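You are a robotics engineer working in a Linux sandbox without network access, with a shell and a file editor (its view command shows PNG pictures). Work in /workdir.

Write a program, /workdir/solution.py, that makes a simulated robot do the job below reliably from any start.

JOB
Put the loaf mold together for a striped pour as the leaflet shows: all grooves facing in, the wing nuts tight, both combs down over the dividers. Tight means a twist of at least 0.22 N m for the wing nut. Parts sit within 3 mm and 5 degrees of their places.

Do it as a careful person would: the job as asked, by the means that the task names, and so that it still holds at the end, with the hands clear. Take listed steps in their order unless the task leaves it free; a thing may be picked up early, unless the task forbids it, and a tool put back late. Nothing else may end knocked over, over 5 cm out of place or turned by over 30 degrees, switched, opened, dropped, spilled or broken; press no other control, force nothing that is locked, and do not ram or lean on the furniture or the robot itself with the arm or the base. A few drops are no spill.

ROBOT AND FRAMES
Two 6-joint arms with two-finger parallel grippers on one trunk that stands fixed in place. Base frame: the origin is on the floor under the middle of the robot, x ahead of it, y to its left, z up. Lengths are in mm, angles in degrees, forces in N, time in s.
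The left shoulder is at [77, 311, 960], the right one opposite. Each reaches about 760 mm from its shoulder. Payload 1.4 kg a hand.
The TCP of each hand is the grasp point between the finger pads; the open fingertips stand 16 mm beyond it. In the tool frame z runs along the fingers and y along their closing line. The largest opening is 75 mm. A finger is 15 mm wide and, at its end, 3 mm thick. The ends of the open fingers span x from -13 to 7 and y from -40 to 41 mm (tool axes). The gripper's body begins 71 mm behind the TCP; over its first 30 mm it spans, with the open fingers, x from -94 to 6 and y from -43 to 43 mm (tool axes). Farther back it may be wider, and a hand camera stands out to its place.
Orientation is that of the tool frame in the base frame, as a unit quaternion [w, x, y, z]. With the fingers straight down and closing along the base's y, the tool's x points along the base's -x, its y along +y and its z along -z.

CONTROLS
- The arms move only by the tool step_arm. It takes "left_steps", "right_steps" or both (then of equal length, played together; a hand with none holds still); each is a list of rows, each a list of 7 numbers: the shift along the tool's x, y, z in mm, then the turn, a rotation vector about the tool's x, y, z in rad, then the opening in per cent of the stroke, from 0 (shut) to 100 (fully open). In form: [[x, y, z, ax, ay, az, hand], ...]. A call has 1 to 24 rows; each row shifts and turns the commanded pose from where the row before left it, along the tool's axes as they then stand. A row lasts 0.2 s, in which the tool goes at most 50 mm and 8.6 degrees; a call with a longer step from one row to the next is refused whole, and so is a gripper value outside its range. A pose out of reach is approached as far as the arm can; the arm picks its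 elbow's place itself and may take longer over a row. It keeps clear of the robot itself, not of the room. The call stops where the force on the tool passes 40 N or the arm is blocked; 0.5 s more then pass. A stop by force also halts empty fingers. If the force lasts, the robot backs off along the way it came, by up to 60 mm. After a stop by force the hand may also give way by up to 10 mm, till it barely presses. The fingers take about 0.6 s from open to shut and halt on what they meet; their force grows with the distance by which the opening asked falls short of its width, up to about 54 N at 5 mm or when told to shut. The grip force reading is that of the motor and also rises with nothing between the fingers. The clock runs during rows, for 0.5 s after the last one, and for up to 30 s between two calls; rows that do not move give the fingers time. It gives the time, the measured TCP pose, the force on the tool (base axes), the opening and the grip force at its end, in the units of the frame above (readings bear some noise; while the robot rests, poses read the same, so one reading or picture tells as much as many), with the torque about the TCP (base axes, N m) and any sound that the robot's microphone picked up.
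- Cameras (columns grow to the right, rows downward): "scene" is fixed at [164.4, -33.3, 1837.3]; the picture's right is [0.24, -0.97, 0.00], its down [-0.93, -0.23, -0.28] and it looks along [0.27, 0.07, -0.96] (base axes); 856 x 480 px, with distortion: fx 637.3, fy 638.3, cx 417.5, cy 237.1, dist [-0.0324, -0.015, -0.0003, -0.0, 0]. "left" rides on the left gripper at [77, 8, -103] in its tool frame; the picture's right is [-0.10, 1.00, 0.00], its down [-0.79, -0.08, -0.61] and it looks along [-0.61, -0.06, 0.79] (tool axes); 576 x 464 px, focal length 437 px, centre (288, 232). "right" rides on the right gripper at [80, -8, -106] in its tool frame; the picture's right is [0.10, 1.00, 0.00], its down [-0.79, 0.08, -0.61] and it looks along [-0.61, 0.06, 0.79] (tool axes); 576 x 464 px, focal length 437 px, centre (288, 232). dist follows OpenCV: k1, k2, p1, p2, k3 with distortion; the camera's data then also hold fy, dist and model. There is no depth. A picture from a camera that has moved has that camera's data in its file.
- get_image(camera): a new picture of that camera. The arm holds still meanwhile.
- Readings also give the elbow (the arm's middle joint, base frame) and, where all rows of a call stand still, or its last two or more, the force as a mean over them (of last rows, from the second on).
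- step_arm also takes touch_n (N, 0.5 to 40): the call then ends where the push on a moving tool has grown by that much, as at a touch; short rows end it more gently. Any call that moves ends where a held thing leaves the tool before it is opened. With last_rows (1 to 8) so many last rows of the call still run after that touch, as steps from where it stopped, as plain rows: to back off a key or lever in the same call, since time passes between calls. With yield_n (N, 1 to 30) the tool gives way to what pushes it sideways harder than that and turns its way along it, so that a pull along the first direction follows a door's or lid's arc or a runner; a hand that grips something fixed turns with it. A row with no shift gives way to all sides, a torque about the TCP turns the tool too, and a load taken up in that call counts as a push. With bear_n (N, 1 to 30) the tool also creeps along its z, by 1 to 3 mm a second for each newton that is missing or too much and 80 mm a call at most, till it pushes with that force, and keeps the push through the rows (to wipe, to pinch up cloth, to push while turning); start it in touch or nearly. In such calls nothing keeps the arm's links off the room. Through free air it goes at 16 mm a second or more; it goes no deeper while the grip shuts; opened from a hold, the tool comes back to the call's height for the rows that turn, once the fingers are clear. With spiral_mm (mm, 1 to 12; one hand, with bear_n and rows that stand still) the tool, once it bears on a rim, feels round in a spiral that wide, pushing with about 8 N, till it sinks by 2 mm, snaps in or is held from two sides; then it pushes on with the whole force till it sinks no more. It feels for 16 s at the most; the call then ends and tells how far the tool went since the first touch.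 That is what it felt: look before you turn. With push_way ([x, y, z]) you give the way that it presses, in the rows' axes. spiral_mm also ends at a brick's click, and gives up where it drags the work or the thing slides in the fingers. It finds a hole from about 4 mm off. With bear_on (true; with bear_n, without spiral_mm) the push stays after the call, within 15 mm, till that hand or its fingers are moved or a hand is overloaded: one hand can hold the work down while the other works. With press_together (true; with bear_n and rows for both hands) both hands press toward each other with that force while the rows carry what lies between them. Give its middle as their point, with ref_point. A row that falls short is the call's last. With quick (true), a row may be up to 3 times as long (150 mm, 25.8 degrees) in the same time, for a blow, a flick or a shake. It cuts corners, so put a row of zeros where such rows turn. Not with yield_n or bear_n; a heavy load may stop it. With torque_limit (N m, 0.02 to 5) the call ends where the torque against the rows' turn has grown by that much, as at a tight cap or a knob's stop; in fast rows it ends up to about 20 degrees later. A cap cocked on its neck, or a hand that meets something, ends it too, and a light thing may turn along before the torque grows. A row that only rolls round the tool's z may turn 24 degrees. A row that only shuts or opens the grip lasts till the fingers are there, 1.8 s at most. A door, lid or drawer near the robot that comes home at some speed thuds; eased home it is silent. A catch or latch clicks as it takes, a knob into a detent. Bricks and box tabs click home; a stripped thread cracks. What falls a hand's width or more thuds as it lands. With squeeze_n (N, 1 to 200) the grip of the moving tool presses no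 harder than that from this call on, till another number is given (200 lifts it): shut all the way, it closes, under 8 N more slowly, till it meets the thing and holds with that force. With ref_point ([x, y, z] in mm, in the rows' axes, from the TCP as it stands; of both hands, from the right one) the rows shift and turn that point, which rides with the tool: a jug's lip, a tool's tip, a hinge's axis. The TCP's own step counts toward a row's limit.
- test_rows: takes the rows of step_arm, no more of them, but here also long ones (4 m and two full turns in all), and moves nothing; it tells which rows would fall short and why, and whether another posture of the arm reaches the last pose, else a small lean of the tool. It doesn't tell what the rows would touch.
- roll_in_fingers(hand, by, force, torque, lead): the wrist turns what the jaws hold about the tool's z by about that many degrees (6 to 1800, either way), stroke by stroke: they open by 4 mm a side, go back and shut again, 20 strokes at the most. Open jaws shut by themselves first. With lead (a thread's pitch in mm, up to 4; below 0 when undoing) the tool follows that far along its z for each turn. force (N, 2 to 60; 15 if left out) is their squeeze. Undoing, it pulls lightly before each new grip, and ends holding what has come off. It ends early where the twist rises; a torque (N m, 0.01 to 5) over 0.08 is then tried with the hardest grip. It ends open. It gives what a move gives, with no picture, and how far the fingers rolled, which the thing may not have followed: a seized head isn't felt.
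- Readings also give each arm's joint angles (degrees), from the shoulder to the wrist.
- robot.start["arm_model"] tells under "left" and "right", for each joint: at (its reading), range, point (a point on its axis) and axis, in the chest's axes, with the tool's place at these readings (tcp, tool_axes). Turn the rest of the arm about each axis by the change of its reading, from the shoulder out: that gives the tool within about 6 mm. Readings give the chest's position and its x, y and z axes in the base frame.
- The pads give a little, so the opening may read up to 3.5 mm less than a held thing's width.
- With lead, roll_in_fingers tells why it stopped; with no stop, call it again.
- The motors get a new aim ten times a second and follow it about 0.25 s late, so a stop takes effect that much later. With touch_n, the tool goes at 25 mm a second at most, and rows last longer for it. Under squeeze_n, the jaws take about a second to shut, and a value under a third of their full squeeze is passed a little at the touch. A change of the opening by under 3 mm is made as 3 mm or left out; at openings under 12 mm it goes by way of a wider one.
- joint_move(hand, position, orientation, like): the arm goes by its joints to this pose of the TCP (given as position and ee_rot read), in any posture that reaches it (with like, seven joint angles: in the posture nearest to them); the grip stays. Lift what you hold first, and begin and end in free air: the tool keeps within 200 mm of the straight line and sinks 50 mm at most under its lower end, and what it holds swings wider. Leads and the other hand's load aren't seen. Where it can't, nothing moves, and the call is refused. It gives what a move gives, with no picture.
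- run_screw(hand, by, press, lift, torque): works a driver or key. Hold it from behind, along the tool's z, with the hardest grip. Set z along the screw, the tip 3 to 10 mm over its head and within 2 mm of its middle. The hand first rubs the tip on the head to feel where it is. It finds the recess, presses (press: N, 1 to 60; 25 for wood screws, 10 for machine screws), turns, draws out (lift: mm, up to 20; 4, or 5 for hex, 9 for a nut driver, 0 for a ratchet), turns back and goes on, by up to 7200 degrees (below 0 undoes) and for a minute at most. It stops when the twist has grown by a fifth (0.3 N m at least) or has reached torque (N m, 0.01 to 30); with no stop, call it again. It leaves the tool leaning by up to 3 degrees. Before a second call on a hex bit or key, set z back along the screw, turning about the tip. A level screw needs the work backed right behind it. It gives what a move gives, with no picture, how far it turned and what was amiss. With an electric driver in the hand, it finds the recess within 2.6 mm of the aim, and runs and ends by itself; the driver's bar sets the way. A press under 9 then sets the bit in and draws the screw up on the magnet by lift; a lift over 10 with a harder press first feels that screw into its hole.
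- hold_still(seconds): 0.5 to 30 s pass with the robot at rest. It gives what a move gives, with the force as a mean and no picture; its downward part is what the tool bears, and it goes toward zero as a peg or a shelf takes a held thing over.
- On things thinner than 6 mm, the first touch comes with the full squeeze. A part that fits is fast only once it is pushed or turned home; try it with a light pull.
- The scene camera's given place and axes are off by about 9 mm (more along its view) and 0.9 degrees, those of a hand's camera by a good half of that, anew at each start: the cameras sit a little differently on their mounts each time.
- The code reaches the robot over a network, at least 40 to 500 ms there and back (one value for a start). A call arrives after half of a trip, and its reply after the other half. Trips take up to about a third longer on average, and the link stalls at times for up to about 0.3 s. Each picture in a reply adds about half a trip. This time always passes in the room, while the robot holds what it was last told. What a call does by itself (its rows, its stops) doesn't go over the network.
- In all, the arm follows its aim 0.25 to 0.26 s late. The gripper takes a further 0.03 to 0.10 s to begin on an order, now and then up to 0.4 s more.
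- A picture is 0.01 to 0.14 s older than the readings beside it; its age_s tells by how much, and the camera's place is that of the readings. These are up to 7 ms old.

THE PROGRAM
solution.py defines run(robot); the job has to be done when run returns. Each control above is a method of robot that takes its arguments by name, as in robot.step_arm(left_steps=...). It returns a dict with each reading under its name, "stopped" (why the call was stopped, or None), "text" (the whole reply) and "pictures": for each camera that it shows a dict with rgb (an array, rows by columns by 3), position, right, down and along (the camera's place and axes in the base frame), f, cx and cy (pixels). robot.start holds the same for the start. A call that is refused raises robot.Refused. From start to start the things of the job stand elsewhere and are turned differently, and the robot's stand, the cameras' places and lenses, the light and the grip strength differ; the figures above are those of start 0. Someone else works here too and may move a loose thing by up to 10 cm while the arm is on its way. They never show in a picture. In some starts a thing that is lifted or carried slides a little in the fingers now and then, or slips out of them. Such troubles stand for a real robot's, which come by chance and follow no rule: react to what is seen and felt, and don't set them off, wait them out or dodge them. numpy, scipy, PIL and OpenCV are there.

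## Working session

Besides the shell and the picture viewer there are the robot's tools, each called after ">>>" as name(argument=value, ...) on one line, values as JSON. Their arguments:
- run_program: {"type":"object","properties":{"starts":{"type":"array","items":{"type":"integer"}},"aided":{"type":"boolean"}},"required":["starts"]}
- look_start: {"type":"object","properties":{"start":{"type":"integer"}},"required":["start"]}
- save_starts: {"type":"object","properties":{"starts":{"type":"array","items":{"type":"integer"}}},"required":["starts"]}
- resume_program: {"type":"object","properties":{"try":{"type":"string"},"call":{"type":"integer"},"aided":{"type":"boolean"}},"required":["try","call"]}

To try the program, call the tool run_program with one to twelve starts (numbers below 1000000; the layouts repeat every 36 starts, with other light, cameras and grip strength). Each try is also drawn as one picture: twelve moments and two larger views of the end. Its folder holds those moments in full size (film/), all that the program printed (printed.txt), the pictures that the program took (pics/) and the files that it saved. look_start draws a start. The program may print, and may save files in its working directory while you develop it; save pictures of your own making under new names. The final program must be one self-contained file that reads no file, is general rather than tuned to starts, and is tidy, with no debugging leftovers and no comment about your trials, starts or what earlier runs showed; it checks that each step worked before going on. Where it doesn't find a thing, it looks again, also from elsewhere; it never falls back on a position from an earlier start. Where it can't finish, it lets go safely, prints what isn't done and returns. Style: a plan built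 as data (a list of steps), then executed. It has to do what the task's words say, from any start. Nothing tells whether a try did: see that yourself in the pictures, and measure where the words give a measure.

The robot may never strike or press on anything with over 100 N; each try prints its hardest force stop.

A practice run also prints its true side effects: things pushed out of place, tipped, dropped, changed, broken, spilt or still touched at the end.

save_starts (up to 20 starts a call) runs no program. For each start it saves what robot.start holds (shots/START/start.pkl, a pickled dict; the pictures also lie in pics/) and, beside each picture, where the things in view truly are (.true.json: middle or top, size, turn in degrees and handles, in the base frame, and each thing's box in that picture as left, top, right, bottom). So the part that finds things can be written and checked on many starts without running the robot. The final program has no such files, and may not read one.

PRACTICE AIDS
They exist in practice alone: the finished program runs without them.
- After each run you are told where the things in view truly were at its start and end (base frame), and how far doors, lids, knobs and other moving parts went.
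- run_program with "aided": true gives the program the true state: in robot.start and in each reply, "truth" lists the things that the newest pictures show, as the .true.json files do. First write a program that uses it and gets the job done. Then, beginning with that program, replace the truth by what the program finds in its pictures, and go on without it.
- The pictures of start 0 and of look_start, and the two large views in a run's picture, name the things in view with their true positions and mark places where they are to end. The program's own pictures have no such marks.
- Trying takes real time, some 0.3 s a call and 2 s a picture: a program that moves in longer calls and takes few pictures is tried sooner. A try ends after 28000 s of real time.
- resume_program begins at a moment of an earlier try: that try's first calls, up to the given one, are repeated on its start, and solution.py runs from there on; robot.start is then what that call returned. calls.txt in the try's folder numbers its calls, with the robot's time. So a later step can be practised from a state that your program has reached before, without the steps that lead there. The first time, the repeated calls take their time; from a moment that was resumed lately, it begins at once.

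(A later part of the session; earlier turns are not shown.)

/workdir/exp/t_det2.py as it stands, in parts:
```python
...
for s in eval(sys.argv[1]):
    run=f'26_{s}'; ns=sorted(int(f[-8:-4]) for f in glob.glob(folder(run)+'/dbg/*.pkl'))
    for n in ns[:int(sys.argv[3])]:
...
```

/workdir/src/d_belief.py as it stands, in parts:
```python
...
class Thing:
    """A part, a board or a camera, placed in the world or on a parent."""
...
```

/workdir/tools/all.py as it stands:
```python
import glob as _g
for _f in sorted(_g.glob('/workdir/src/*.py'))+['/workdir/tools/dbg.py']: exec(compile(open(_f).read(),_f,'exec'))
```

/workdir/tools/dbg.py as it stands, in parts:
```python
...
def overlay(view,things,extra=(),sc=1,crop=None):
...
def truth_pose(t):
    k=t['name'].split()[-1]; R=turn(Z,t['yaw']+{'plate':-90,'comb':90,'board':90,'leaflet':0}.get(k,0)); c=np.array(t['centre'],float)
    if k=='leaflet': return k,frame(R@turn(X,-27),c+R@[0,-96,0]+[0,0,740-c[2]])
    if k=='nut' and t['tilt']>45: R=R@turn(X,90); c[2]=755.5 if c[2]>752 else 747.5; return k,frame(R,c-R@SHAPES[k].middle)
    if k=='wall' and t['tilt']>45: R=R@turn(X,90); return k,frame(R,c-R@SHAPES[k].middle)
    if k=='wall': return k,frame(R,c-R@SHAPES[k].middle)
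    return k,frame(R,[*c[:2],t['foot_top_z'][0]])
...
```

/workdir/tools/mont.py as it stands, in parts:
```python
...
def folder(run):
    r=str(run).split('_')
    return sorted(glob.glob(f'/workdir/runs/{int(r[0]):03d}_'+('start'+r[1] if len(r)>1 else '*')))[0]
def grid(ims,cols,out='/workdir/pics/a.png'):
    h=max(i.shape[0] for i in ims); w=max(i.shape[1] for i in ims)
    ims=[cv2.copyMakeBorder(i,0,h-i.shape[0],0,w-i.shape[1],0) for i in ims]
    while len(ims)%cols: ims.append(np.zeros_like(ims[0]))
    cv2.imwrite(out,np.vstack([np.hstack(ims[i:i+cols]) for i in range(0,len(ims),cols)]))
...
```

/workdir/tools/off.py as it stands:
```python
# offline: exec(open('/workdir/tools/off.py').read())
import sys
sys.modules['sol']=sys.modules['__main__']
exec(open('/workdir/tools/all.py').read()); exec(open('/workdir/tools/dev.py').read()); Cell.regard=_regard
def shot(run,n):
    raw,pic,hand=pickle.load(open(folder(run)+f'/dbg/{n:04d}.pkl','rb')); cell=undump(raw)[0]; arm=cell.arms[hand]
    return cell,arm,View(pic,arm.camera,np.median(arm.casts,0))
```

>>> run_program(starts=[0,2,4,9,10,33,34,20])

```text
start 0: the program ran to its end; ended at 336 s after 122 calls; force stops 0; side effects: none; picture: runs/027_start0/film.png
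truly, at the start (base frame, mm): mold base middle [456.0, 103.0, 789.0], turned 27.0 degrees; long wall middle [508.0, 485.0, 783.0], turned -177.0 degrees; grooved end plate middle [547.0, 346.0, 783.0], turned -91.0 degrees; long wall middle [484.0, 420.0, 783.0], turned -1.0 degrees; grooved end plate middle [417.0, 349.0, 783.0], turned -91.0 degrees; divider middle [506.0, -113.0, 790.0], turned 0.0 degrees; divider middle [506.0, -153.0, 790.0], turned 0.0 degrees; divider middle [506.0, -193.0, 790.0], turned 0.0 degrees; spacer comb middle [521.0, -250.0, 767.0], turned -90.0 degrees; spacer comb middle [521.0, -295.0, 767.0], turned -90.0 degrees; wing nut middle [496.0, -351.0, 747.0], turned 34.0 degrees; wing nut middle [321.0, -348.0, 747.0], turned 76.0 degrees; wing nut middle [642.0, -183.0, 747.0], turned -111.0 degrees; wing nut middle [324.0, -178.0, 747.0], turned 73.0 degrees; mold wall board middle [483.0, 392.0, 750.0], turned -91.0 degrees; mold divider board middle [481.0, -210.0, 754.0], turned -90.0 degrees
truly, at the end (base frame, mm): mold base middle [456.0, 103.0, 789.0], turned 27.0 degrees; long wall middle [508.0, 485.0, 783.0], turned -177.0 degrees; grooved end plate middle [547.0, 346.0, 783.0], turned -91.0 degrees; long wall middle [484.0, 420.0, 783.0], turned -1.0 degrees; grooved end plate middle [417.0, 349.0, 783.0], turned -91.0 degrees; divider middle [506.0, -113.0, 790.0], turned 0.0 degrees; divider middle [506.0, -153.0, 790.0], turned 0.0 degrees; divider middle [506.0, -193.0, 790.0], turned 0.0 degrees; spacer comb middle [521.0, -250.0, 767.0], turned -90.0 degrees; spacer comb middle [521.0, -295.0, 767.0], turned -90.0 degrees; wing nut middle [496.0, -351.0, 747.0], turned 34.0 degrees; wing nut middle [321.0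, -348.0, 747.0], turned 76.0 degrees; wing nut middle [642.0, -183.0, 747.0], turned -111.0 degrees; wing nut middle [324.0, -178.0, 747.0], turned 73.0 degrees; mold wall board middle [483.0, 392.0, 750.0], turned -91.0 degrees; mold divider board middle [481.0, -210.0, 754.0], turned -90.0 degrees
Traceback (most recent call last):
  File "solution.py", line 6, in run
    try: M.run(robot)
         ~~~~~^^^^^^^
  File "/workdir/exp/s1.py", line 3, in run
    try: cell.survey(); ckpt(cell)
         ~~~~~~~~~~~^^
  File "/workdir/src/l_survey.py", line 296, in survey
    self.search()
    ~~~~~~~~~~~^^
  File "/workdir/src/l_survey.py", line 277, in search
    raise Trouble('cannot find every ' + ', '.join(kind for kind in self.missing() if kind in kinds))
sol.Trouble: cannot find every leaflet, nut

start 2: the program ran to its end; ended at 25 s after 13 calls; force stops 0; side effects: none; picture: runs/027_start2/film.png
truly, at the start (base frame, mm): mold base middle [414.0, 138.0, 789.0], turned -80.0 degrees; long wall middle [405.0, 600.0, 781.0], turned 136.0 degrees; grooved end plate middle [446.0, 395.0, 783.0], turned -90.0 degrees; long wall middle [381.0, 468.0, 783.0], turned 0.0 degrees; grooved end plate middle [316.0, 395.0, 783.0], turned -90.0 degrees; divider middle [406.0, -63.0, 790.0], turned 0.0 degrees; divider middle [406.0, -103.0, 790.0], turned 0.0 degrees; divider middle [406.0, -143.0, 790.0], turned 0.0 degrees; spacer comb middle [421.0, -200.0, 767.0], turned -90.0 degrees; spacer comb middle [421.0, -245.0, 767.0], turned -90.0 degrees; wing nut middle [269.0, -295.0, 746.0], turned 2.0 degrees; wing nut middle [230.0, -41.0, 747.0], turned -76.0 degrees; wing nut middle [465.0, -303.0, 747.0], turned -105.0 degrees;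 mold divider board middle [381.0, -160.0, 754.0], turned -90.0 degrees; mold wall board middle [381.0, 440.0, 750.0], turned -90.0 degrees; loaf mold leaflet middle [672.0, 137.0, 873.0], turned -85.0 degrees
truly, at the end (base frame, mm): mold base middle [414.0, 138.0, 789.0], turned -80.0 degrees; long wall middle [405.0, 600.0, 781.0], turned 136.0 degrees; grooved end plate middle [446.0, 395.0, 783.0], turned -90.0 degrees; long wall middle [381.0, 468.0, 783.0], turned 0.0 degrees; grooved end plate middle [316.0, 395.0, 783.0], turned -90.0 degrees; divider middle [406.0, -63.0, 790.0], turned 0.0 degrees; divider middle [406.0, -103.0, 790.0], turned 0.0 degrees; divider middle [406.0, -143.0, 790.0], turned 0.0 degrees; wing nut middle [269.0, -295.0, 746.0], turned 2.0 degrees; wing nut middle [230.0, -41.0, 747.0], turned -76.0 degrees; mold wall board middle [381.0, 440.0, 750.0], turned -90.0 degrees; mold divider board middle [381.0, -160.0, 754.0], turned -90.0 degrees; loaf mold leaflet middle [672.0, 137.0, 873.0], turned -85.0 degrees
Traceback (most recent call last):
  File "solution.py", line 6, in run
    try: M.run(robot)
         ~~~~~^^^^^^^
  File "/workdir/exp/s1.py", line 3, in run
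    try: cell.survey(); ckpt(cell)
         ~~~~~~~~~~~^^
  File "/workdir/src/l_survey.py", line 292, in survey
    self.park(self.other(arm))
    ~~~~~~~~~^^^^^^^^^^^^^^^^^
  File "/workdir/src/h_hands.py", line 27, in park
    self.travel(arm, arm.tool.solve(frame(TOOL_DOWN, [270, 340 * side, 1030])))
    ~~~~~~~~~~~^^^^^^^^^^^^^^^^^^^^^^^^^^^^^^^^^^^^^^^^^^^^^^^^^^^^^^^^^^^^^^^^
  File "/workdir/src/f_cell.py", line 171, in travel
    raise NoWay(f'no way for the {arm.hand} arm')
sol.NoWay: no way for the right arm

start 4: the program ran to its end; ended at 354 s after 122 calls; force stops 0; side effects: none; picture: runs/027_start4/film.png
truly, at the start (base frame, mm): mold base middle [502.0, 29.0, 789.0], turned 17.0 degrees; long wall middle [503.0, 548.0, 751.0], turned -168.0 degrees; grooved end plate middle [591.0, 324.0, 783.0], turned -87.0 degrees; long wall middle [523.0, 394.0, 783.0], turned 3.0 degrees; grooved end plate middle [461.0, 318.0, 783.0], turned -87.0 degrees; divider middle [560.0, -164.0, 790.0], turned 0.0 degrees; divider middle [560.0, -204.0, 790.0], turned 0.0 degrees; divider middle [560.0, -244.0, 790.0], turned 0.0 degrees; spacer comb middle [574.0, -300.0, 767.0], turned -90.0 degrees; spacer comb middle [574.0, -345.0, 767.0], turned -90.0 degrees; wing nut middle [621.0, -388.0, 750.0], turned -93.0 degrees; wing nut middle [457.0, -294.0, 755.0], turned 142.0 degrees; wing nut middle [378.0, -184.0, 747.0], turned -155.0 degrees; wing nut middle [471.0, -392.0, 747.0], turned 150.0 degrees; mold wall board middle [524.0, 366.0, 750.0], turned -87.0 degrees; mold divider board middle [535.0, -260.0, 754.0], turned -90.0 degrees
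truly, at the end (base frame, mm): mold base middle [502.0, 29.0, 789.0], turned 17.0 degrees; long wall middle [503.0, 548.0, 751.0], turned -168.0 degrees; grooved end plate middle [591.0, 324.0, 783.0], turned -87.0 degrees; long wall middle [523.0, 394.0, 783.0], turned 3.0 degrees; grooved end plate middle [461.0, 318.0, 783.0], turned -87.0 degrees; divider middle [560.0, -164.0, 790.0], turned 0.0 degrees; divider middle [560.0, -204.0, 790.0], turned 0.0 degrees; divider middle [560.0, -244.0, 790.0], turned 0.0 degrees; spacer comb middle [574.0, -300.0, 767.0], turned -90.0 degrees; spacer comb middle [574.0, -345.0, 767.0], turned -90.0 degrees; wing nut middle [621.0, -388.0, 750.0], turned -93.0 degrees; wing nut middle [457.0, -294.0, 755.0], turned 142.0 degrees; wing nut middle [378.0, -184.0, 747.0], turned -155.0 degrees; wing nut middle [471.0, -392.0, 747.0], turned 150.0 degrees; loaf mold leaflet middle [839.0, 4.0, 873.0], turned -99.0 degrees; mold divider board middle [535.0, -260.0, 754.0], turned -90.0 degrees
Traceback (most recent call last):
  File "solution.py", line 6, in run
    try: M.run(robot)
         ~~~~~^^^^^^^
  File "/workdir/exp/s1.py", line 3, in run
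    try: cell.survey(); ckpt(cell)
         ~~~~~~~~~~~^^
  File "/workdir/src/l_survey.py", line 296, in survey
    self.search()
    ~~~~~~~~~~~^^
  File "/workdir/src/l_survey.py", line 277, in search
    raise Trouble('cannot find every ' + ', '.join(kind for kind in self.missing() if kind in kinds))
sol.Trouble: cannot find every leaflet, nut

start 9: the program ran to its end; ended at 328 s after 120 calls; force stops 0; side effects: none; picture: runs/027_start9/film.png
truly, at the start (base frame, mm): mold base middle [427.0, 71.0, 789.0], turned -88.0 degrees; long wall middle [373.0, 574.0, 780.0], turned 33.0 degrees; grooved end plate middle [444.0, 359.0, 783.0], turned -89.0 degrees; long wall middle [346.0, 402.0, 783.0], turned 0.0 degrees; grooved end plate middle [314.0, 357.0, 783.0], turned -89.0 degrees; divider middle [406.0, -113.0, 790.0], turned 0.0 degrees; divider middle [406.0, -153.0, 790.0], turned 0.0 degrees; divider middle [406.0, -193.0, 790.0], turned 0.0 degrees; spacer comb middle [421.0, -250.0, 767.0], turned -90.0 degrees; spacer comb middle [421.0, -295.0, 767.0], turned -90.0 degrees; wing nut middle [216.0, -364.0, 747.0], turned -169.0 degrees; wing nut middle [197.0, -148.0, 747.0], turned 80.0 degrees; wing nut middle [315.0, -248.0, 755.0], turned -172.0 degrees; wing nut middle [213.0, 7.0, 747.0], turned 124.0 degrees; mold divider board middle [381.0, -210.0, 754.0], turned -90.0 degrees; mold wall board middle [379.0, 403.0, 750.0], turned -89.0 degrees
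truly, at the end (base frame, mm): mold base middle [427.0, 71.0, 789.0], turned -88.0 degrees; long wall middle [373.0, 574.0, 780.0], turned 33.0 degrees; grooved end plate middle [444.0, 359.0, 783.0], turned -89.0 degrees; long wall middle [346.0, 402.0, 783.0], turned 0.0 degrees; grooved end plate middle [314.0, 357.0, 783.0], turned -89.0 degrees; divider middle [406.0, -113.0, 790.0], turned 0.0 degrees; divider middle [406.0, -153.0, 790.0], turned 0.0 degrees; divider middle [406.0, -193.0, 790.0], turned 0.0 degrees; spacer comb middle [421.0, -250.0, 767.0], turned -90.0 degrees; spacer comb middle [421.0, -295.0, 767.0], turned -90.0 degrees; wing nut middle [216.0, -364.0, 747.0], turned -169.0 degrees; wing nut middle [197.0, -148.0, 747.0], turned 80.0 degrees; wing nut middle [315.0, -248.0, 755.0], turned -172.0 degrees; wing nut middle [213.0, 7.0, 747.0], turned 124.0 degrees; mold divider board middle [381.0, -210.0, 754.0], turned -90.0 degrees; loaf mold leaflet middle [659.0, 152.0, 873.0], turned -95.0 degrees
Traceback (most recent call last):
  File "solution.py", line 6, in run
    try: M.run(robot)
         ~~~~~^^^^^^^
  File "/workdir/exp/s1.py", line 3, in run
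    try: cell.survey(); ckpt(cell)
         ~~~~~~~~~~~^^
  File "/workdir/src/l_survey.py", line 296, in survey
    self.search()
    ~~~~~~~~~~~^^
  File "/workdir/src/l_survey.py", line 277, in search
    raise Trouble('cannot find every ' + ', '.join(kind for kind in self.missing() if kind in kinds))
sol.Trouble: cannot find every leaflet

start 10: the program ran to its end; ended at 358 s after 123 calls; force stops 0; side effects: none; picture: runs/027_start10/film.png
truly, at the start (base frame, mm): mold base middle [545.0, 28.0, 789.0], turned -92.0 degrees; long wall middle [456.0, 225.0, 783.0], turned -174.0 degrees; grooved end plate middle [543.0, 302.0, 783.0], turned -87.0 degrees; long wall middle [475.0, 371.0, 783.0], turned 3.0 degrees; grooved end plate middle [414.0, 295.0, 783.0], turned -87.0 degrees; divider middle [507.0, -167.0, 790.0], turned -6.0 degrees; divider middle [504.0, -207.0, 790.0], turned -6.0 degrees; divider middle [500.0, -247.0, 790.0], turned -6.0 degrees; spacer comb middle [509.0, -305.0, 767.0], turned -96.0 degrees; spacer comb middle [504.0, -350.0, 767.0], turned -96.0 degrees; wing nut middle [362.0, 96.0, 747.0], turned 23.0 degrees; wing nut middle [391.0, -358.0, 755.0], turned 114.0 degrees; wing nut middle [373.0, 6.0, 747.0], turned 143.0 degrees; wing nut middle [331.0, -37.0, 747.0], turned -101.0 degrees; mold wall board middle [476.0, 343.0, 750.0], turned -87.0 degrees; mold divider board middle [473.0, -261.0, 754.0], turned -96.0 degrees
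truly, at the end (base frame, mm): mold base middle [545.0, 28.0, 789.0], turned -92.0 degrees; long wall middle [456.0, 225.0, 783.0], turned -174.0 degrees; grooved end plate middle [543.0, 302.0, 783.0], turned -87.0 degrees; long wall middle [475.0, 371.0, 783.0], turned 3.0 degrees; grooved end plate middle [414.0, 295.0, 783.0], turned -87.0 degrees; divider middle [507.0, -167.0, 790.0], turned -6.0 degrees; divider middle [504.0, -207.0, 790.0], turned -6.0 degrees; divider middle [500.0, -247.0, 790.0], turned -6.0 degrees; spacer comb middle [509.0, -305.0, 767.0], turned -96.0 degrees; spacer comb middle [504.0, -350.0, 767.0], turned -96.0 degrees; wing nut middle [362.0, 96.0, 747.0], turned 23.0 degrees; wing nut middle [391.0, -358.0, 755.0], turned 114.0 degrees; wing nut middle [373.0, 6.0, 747.0], turned 143.0 degrees; mold wall board middle [476.0, 343.0, 750.0], turned -87.0 degrees; mold divider board middle [473.0, -261.0, 754.0], turned -96.0 degrees
Traceback (most recent call last):
  File "solution.py", line 6, in run
    try: M.run(robot)
         ~~~~~^^^^^^^
  File "/workdir/exp/s1.py", line 3, in run
    try: cell.survey(); ckpt(cell)
         ~~~~~~~~~~~^^
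  File "/workdir/src/l_survey.py", line 296, in survey
    self.search()
    ~~~~~~~~~~~^^
  File "/workdir/src/l_survey.py", line 277, in search
    raise Trouble('cannot find every ' + ', '.join(kind for kind in self.missing() if kind in kinds))
sol.Trouble: cannot find every leaflet

start 33: the program ran to its end; ended at 364 s after 122 calls; force stops 0; side effects: none; picture: runs/027_start33/film.png
truly, at the start (base frame, mm): mold base middle [508.0, 33.0, 789.0], turned 78.0 degrees; long wall middle [582.0, 518.0, 751.0], turned 172.0 degrees; grooved end plate middle [598.0, 301.0, 783.0], turned -91.0 degrees; long wall middle [534.0, 375.0, 783.0], turned -1.0 degrees; grooved end plate middle [468.0, 303.0, 783.0], turned -91.0 degrees; divider middle [549.0, -172.0, 790.0], turned -1.0 degrees; divider middle [548.0, -212.0, 790.0], turned -1.0 degrees; divider middle [547.0, -252.0, 790.0], turned -1.0 degrees; spacer comb middle [561.0, -309.0, 767.0], turned -91.0 degrees; spacer comb middle [560.0, -354.0, 767.0], turned -91.0 degrees; wing nut middle [657.0, -116.0, 747.0], turned -122.0 degrees; wing nut middle [372.0, -380.0, 748.0], turned 2.0 degrees; wing nut middle [465.0, -427.0, 747.0], turned 39.0 degrees; wing nut middle [539.0, -431.0, 747.0], turned -29.0 degrees; mold wall board middle [534.0, 347.0, 750.0], turned -91.0 degrees; mold divider board middle [522.0, -268.0, 754.0], turned -91.0 degrees
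truly, at the end (base frame, mm): mold base middle [508.0, 33.0, 789.0], turned 78.0 degrees; long wall middle [582.0, 518.0, 751.0], turned 172.0 degrees; grooved end plate middle [598.0, 301.0, 783.0], turned -91.0 degrees; long wall middle [534.0, 375.0, 783.0], turned -1.0 degrees; grooved end plate middle [468.0, 303.0, 783.0], turned -91.0 degrees; divider middle [549.0, -172.0, 790.0], turned -1.0 degrees; divider middle [548.0, -212.0, 790.0], turned -1.0 degrees; divider middle [547.0, -252.0, 790.0], turned -1.0 degrees; spacer comb middle [561.0, -309.0, 767.0], turned -91.0 degrees; spacer comb middle [560.0, -354.0, 767.0], turned -91.0 degrees; wing nut middle [657.0, -116.0, 747.0], turned -122.0 degrees; wing nut middle [372.0, -380.0, 748.0], turned 2.0 degrees; wing nut middle [465.0, -427.0, 747.0], turned 39.0 degrees; wing nut middle [539.0, -431.0, 747.0], turned -29.0 degrees; mold divider board middle [522.0, -268.0, 754.0], turned -91.0 degrees; mold wall board middle [534.0, 347.0, 750.0], turned -91.0 degrees
Traceback (most recent call last):
  File "solution.py", line 6, in run
    try: M.run(robot)
         ~~~~~^^^^^^^
  File "/workdir/exp/s1.py", line 3, in run
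    try: cell.survey(); ckpt(cell)
         ~~~~~~~~~~~^^
  File "/workdir/src/l_survey.py", line 296, in survey
    self.search()
    ~~~~~~~~~~~^^
  File "/workdir/src/l_survey.py", line 277, in search
    raise Trouble('cannot find every ' + ', '.join(kind for kind in self.missing() if kind in kinds))
sol.Trouble: cannot find every leaflet, nut

start 34: the program ran to its end; ended at 339 s after 124 calls; force stops 0; side effects: none; picture: runs/027_start34/film.png
truly, at the start (base frame, mm): mold base middle [462.0, 82.0, 789.0], turned -85.0 degrees; long wall middle [287.0, 128.0, 775.0], turned 93.0 degrees; grooved end plate middle [492.0, 403.0, 783.0], turned -79.0 degrees; long wall middle [414.0, 462.0, 783.0], turned 11.0 degrees; grooved end plate middle [365.0, 378.0, 783.0], turned -79.0 degrees; divider middle [472.0, -118.0, 790.0], turned -3.0 degrees; divider middle [470.0, -157.0, 790.0], turned -3.0 degrees; divider middle [468.0, -197.0, 790.0], turned -3.0 degrees; spacer comb middle [480.0, -255.0, 767.0], turned -93.0 degrees; spacer comb middle [478.0, -300.0, 767.0], turned -93.0 degrees; wing nut middle [302.0, -33.0, 747.0], turned 104.0 degrees; wing nut middle [242.0, -257.0, 747.0], turned -85.0 degrees; wing nut middle [319.0, -182.0, 755.0], turned -57.0 degrees; wing nut middle [250.0, -126.0, 747.0], turned 144.0 degrees; mold divider board middle [442.0, -213.0, 754.0], turned -93.0 degrees; mold wall board middle [420.0, 435.0, 750.0], turned -79.0 degrees
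truly, at the end (base frame, mm): mold base middle [462.0, 82.0, 789.0], turned -85.0 degrees; long wall middle [287.0, 128.0, 775.0], turned 93.0 degrees; grooved end plate middle [492.0, 403.0, 783.0], turned -79.0 degrees; long wall middle [414.0, 462.0, 783.0], turned 11.0 degrees; grooved end plate middle [365.0, 378.0, 783.0], turned -79.0 degrees; divider middle [472.0, -118.0, 790.0], turned -3.0 degrees; divider middle [470.0, -157.0, 790.0], turned -3.0 degrees; divider middle [468.0, -197.0, 790.0], turned -3.0 degrees; spacer comb middle [480.0, -255.0, 767.0], turned -93.0 degrees; spacer comb middle [478.0, -300.0, 767.0], turned -93.0 degrees; wing nut middle [302.0, -33.0, 747.0], turned 104.0 degrees; wing nut middle [242.0, -257.0, 747.0], turned -85.0 degrees; wing nut middle [319.0, -182.0, 755.0], turned -57.0 degrees; wing nut middle [250.0, -126.0, 747.0], turned 144.0 degrees; mold divider board middle [442.0, -213.0, 754.0], turned -93.0 degrees; loaf mold leaflet middle [741.0, 34.0, 873.0], turned -92.0 degrees
Traceback (most recent call last):
  File "solution.py", line 6, in run
    try: M.run(robot)
         ~~~~~^^^^^^^
  File "/workdir/exp/s1.py", line 3, in run
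    try: cell.survey(); ckpt(cell)
         ~~~~~~~~~~~^^
  File "/workdir/src/l_survey.py", line 296, in survey
    self.search()
    ~~~~~~~~~~~^^
  File "/workdir/src/l_survey.py", line 277, in search
    raise Trouble('cannot find every ' + ', '.join(kind for kind in self.missing() if kind in kinds))
sol.Trouble: cannot find every leaflet

start 20: the program ran to its end; ended at 57 s after 22 calls; force stops 0; side effects: none; picture: runs/027_start20/film.png
truly, at the start (base frame, mm): mold base middle [368.0, -28.0, 789.0], turned 39.0 degrees; long wall middle [411.0, 364.0, 783.0], turned -175.0 degrees; grooved end plate middle [445.0, 240.0, 783.0], turned -86.0 degrees; long wall middle [375.0, 309.0, 783.0], turned 4.0 degrees; grooved end plate middle [315.0, 232.0, 783.0], turned -86.0 degrees; divider middle [406.0, -263.0, 790.0], turned 0.0 degrees; divider middle [406.0, -303.0, 790.0], turned 0.0 degrees; divider middle [406.0, -343.0, 790.0], turned 0.0 degrees; spacer comb middle [421.0, -400.0, 767.0], turned -90.0 degrees; spacer comb middle [421.0, -445.0, 767.0], turned -90.0 degrees; wing nut middle [295.0, -412.0, 755.0], turned 13.0 degrees; wing nut middle [297.0, -472.0, 754.0], turned 163.0 degrees; wing nut middle [223.0, -322.0, 746.0], turned 3.0 degrees; wing nut middle [379.0, -521.0, 747.0], turned -35.0 degrees; mold wall board middle [377.0, 281.0, 750.0], turned -86.0 degrees; mold divider board middle [381.0, -360.0, 754.0], turned -90.0 degrees
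truly, at the end (base frame, mm): mold base middle [368.0, -28.0, 789.0], turned 39.0 degrees; long wall middle [411.0, 364.0, 783.0], turned -175.0 degrees; grooved end plate middle [445.0, 240.0, 783.0], turned -86.0 degrees; long wall middle [375.0, 309.0, 783.0], turned 4.0 degrees; grooved end plate middle [315.0, 232.0, 783.0], turned -86.0 degrees; divider middle [406.0, -263.0, 790.0], turned 0.0 degrees; divider middle [406.0, -303.0, 790.0], turned 0.0 degrees; divider middle [406.0, -343.0, 790.0], turned 0.0 degrees; spacer comb middle [421.0, -400.0, 767.0], turned -90.0 degrees; spacer comb middle [421.0, -445.0, 767.0], turned -90.0 degrees; wing nut middle [295.0, -412.0, 755.0], turned 13.0 degrees; wing nut middle [297.0, -472.0, 754.0], turned 163.0 degrees; wing nut middle [379.0, -521.0, 747.0], turned -35.0 degrees; mold wall board middle [377.0, 281.0, 750.0], turned -86.0 degrees
Traceback (most recent call last):
  File "solution.py", line 6, in run
    try: M.run(robot)
         ~~~~~^^^^^^^
  File "/workdir/exp/s1.py", line 3, in run
    try: cell.survey(); ckpt(cell)
         ~~~~~~~~~~~^^
  File "/workdir/src/l_survey.py", line 295, in survey
    self.examine(corner + np.array([[0, 300, 0], [0, 150, 0], [0, 0, 0], [120, 0, 0], [240, 0, 0]]), distance=(330, 520), rise=(40, 88))
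    ~~~~~~~~~~~~^^^^^^^^^^^^^^^^^^^^^^^^^^^^^^^^^^^^^^^^^^^^^^^^^^^^^^^^^^^^^^^^^^^^^^^^^^^^^^^^^^^^^^^^^^^^^^^^^^^^^^^^^^^^^^^^^^^^^^^^
  File "/workdir/src/l_survey.py", line 239, in examine
    self.park(arm)
    ~~~~~~~~~^^^^^
  File "/workdir/src/h_hands.py", line 27, in park
    self.travel(arm, arm.tool.solve(frame(TOOL_DOWN, [270, 340 * side, 1030])))
    ~~~~~~~~~~~^^^^^^^^^^^^^^^^^^^^^^^^^^^^^^^^^^^^^^^^^^^^^^^^^^^^^^^^^^^^^^^^
  File "/workdir/src/f_cell.py", line 171, in travel
    raise NoWay(f'no way for the {arm.hand} arm')
sol.NoWay: no way for the right arm
```

```bash
cd /workdir; grep -h REPORT runs/027_start*/notes.txt; grep -v votes runs/027_start0/notes.txt | cut -c1-110 | head -90
```

```text
[122] REPORT [off 4] divider:16/3 NO-divider[ 512. -151.] divider:18/3 comb:20/2 comb:21/2 nut:24/2 nut:22/2 NO-nut[ 648. -177.] nut:17/2 board:15/88 +divider[ 536. -157.] table 257.5,-542.5 cpu 101
[123] REPORT [off 11] divider:9/2 table 252.5,-582.5 cpu 89
[13] REPORT [off 2] NO-wall[407. 602.] NO-plate[448. 397.] NO-wall[383. 470.] NO-plate[318. 397.] NO-divider[408. -61.] NO-divider[ 408. -101.] NO-divider[ 408. -141.] NO-comb[ 423. -198.] NO-comb[ 423. -243.] NO-nut[ 271. -293.] NO-nut[232. -39.] NO-nut[ 467. -301.] NO-board[ 383. -158.] NO-board[383. 442.] NO-leaflet[645. 136.] table 182.5,-362.5 cpu 6
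[22] REPORT [off 11] NO-wall[403. 357.] NO-plate[437. 233.] NO-wall[367. 302.] NO-plate[307. 225.] NO-divider[ 398. -310.] NO-divider[ 398. -350.] NO-comb[ 413. -407.] NO-comb[ 413. -452.] NO-nut[ 287. -419.] NO-nut[ 289. -479.] NO-nut[ 215. -329.] NO-nut[ 371. -528.] NO-board[369. 274.] NO-board[ 373. -367.] table 97.5,-362.5 cpu 13
[122] REPORT [off 5] NO-nut[ 659. -119.] NO-nut[ 465. -429.] NO-nut[ 539. -433.] table 317.5,-592.5 cpu 96
[124] REPORT [off 7] table 222.5,-542.5 cpu 80
[122] REPORT [off 13] NO-nut[ 604. -392.] table 302.5,-592.5 cpu 109
[120] REPORT [off 8] table 122.5,-542.5 cpu 85
[4]   cover ['base']
[6]    found base [443.43 102.58 788.98] 29 1.0 1.0 146 13
[6]   examine base [443.43 102.58 790.98]
[25]    found nut [ 311.9  -347.65  750.6 ] 77 -0.1 0.99 30 1
[25]   cover ['leaflet', 'divider', 'comb', 'plate', 'wall', 'board', 'nut']
[27]    found comb [ 514.6  -293.6   765.46] 0 1.0 0.9 89 1
[27]    found comb [ 513.4  -247.86  766.13] -180 1.0 1.0 90 3
[27]    found nut [ 313.9  -175.96  749.77] 74 -0.06 0.98 33 1
[27]   examine leaflet [711.62 -53.04 792.  ]
[29]    found board [ 493.45 -232.43  744.  ] 90 1.0 0.89 56 6
[29]   examine leaflet [758.66  65.71 792.  ]
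[31]   cover ['leaflet', 'divider', 'plate', 'wall', 'board', 'nut']
[33]    found plate [414.33 346.41 781.68] 178 1.0 0.92 140 0
[33]    found wall [504.81 483.42 783.22] -177 1.0 0.98 169 1
[33]    found wall [479.24 419.02 783.58] -1 1.0 0.99 178 1
[33]    found board [478.38 390.32 744.02] -1 1.0 0.94 141 14
[33]   examine leaflet [747.98  73.45 792.  ]
[35]   examine leaflet [766.16 124.2  792.  ]
[37]   cover ['leaflet', 'divider', 'plate', 'nut']
[39]   examine leaflet [602.2  497.95 792.  ]
[42]    found plate [542.15 340.03 779.91] 178 1.0 0.97 85 1
[42]   examine leaflet [602.2  497.95 792.  ]
[44]   cover ['leaflet', 'divider', 'nut']
[46]    found divider [ 495.98 -118.32  791.36] 180 1.0 0.99 77 8
[46]   examine leaflet [724.49 264.94 792.  ]
[49]   examine leaflet [763.4  181.42 792.  ]
[51]   cover ['leaflet', 'divider', 'nut']
[53]    found divider [ 496.22 -197.89  792.74] 0 1.0 0.99 126 4
[53]    found divider [ 538.75 -156.65  790.42] 0 1.0 0.75 119 3
[53]   examine leaflet [729.58 165.57 792.  ]
[55]   examine leaflet [412.56 473.08 792.  ]
[58]   cover ['leaflet', 'nut']
[61]   examine leaflet [268.16 335.24 792.  ]
[63]   examine leaflet [412.56 473.08 792.  ]
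[65]   cover ['leaflet', 'nut']
[68]   examine leaflet [674.01 272.88 792.  ]
[70]   examine leaflet [714.01 241.02 792.  ]
[73]   cover ['leaflet', 'nut']
[75]    dropped board [ 491.61 -233.89  743.97]
[75]    found nut [ 483.93 -355.21  750.8 ] 34 -0.01 0.96 39 2
[75]   examine leaflet [472.18 168.92 792.  ]
[77]   examine leaflet [273.74  84.35 792.  ]
[79]   cover ['leaflet', 'board', 'nut']
[81]   examine leaflet [272.79 116.04 792.  ]
[83]   examine leaflet [472.18 168.92 792.  ]
[85]   cover ['leaflet', 'board', 'nut']
[87]   examine leaflet [476.77 487.75 792.  ]
[89]   examine leaflet [476.77 487.75 792.  ]
[91]   cover ['leaflet', 'board', 'nut']
[93]   examine leaflet [774.34 263.65 792.  ]
[95]   examine leaflet [271.86 477.57 792.  ]
[97]   cover ['leaflet', 'board', 'nut']
[99]   examine leaflet [707.21 127.63 792.  ]
[101]   examine board [ 411.19 -258.66  756.  ]
[103]   cover ['leaflet', 'board', 'nut']
[105]   examine board [ 398.21 -208.59  756.  ]
[108]   examine nut [ 632.97 -174.45  761.6 ]
[110]   cover ['leaflet', 'board', 'nut']
[112]    found board [ 491.72 -194.45  744.01] 90 1.0 0.85 102 7
[112]   examine nut [ 633.75 -175.    761.6 ]
[114]   examine nut [ 265.03 -434.1   761.6 ]
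[116]   cover ['leaflet', 'nut']
[118]   examine leaflet [708.61 -22.72 792.  ]
[120]   examine nut [838.94 186.62 761.6 ]
[122] REPORT [off 4] divider:16/3 NO-divider[ 512. -151.] divider:18/3 comb:20/2 comb:21/2 nut:24/2 nut:22/2 N
```

```bash
cd /workdir; cat > /tmp/l.py <<'E'
exec(open('/workdir/tools/off.py').read())
ims=[]
for s,cen,yaw in ((4,[839,4,873],-99),(9,[659,152,873],-95),(34,[741,34,873],-92)):
    run=f'27_{s}'; L=[l for l in open(folder(run)+'/notes.txt') if 'examine leaflet' in l]
    ns=sorted(int(f[-8:-4]) for f in glob.glob(folder(run)+'/dbg/*.pkl'))
    for l in L[:3]:
        n=next(k for k in ns if k>int(l[1:l.index(']')])); c,arm,v=shot(run,n)
        ims.append(cv2.resize(overlay(v,[Thing('leaflet',truth_pose(dict(name='leaflet',yaw=yaw,centre=cen))[1])]),None,fx=.7,fy=.7,interpolation=cv2.INTER_LINEAR))
    c=shot(run,ns[-1])[0]; w=np.clip(128+c.table.wood*6,0,255).astype(np.uint8); w=cv2.cvtColor(w,8)
    p=((np.array([c.table.near,c.table.right])-c.table.LOW)/5).astype(int); cv2.rectangle(w,(p[1],p[0]),(p[1]+252,p[0]+140),(0,0,255))
    ims.append(cv2.resize(w,ims[0].shape[1::-1]))
grid(ims,4)
E
python /tmp/l.py
```

```text
(no output)
```

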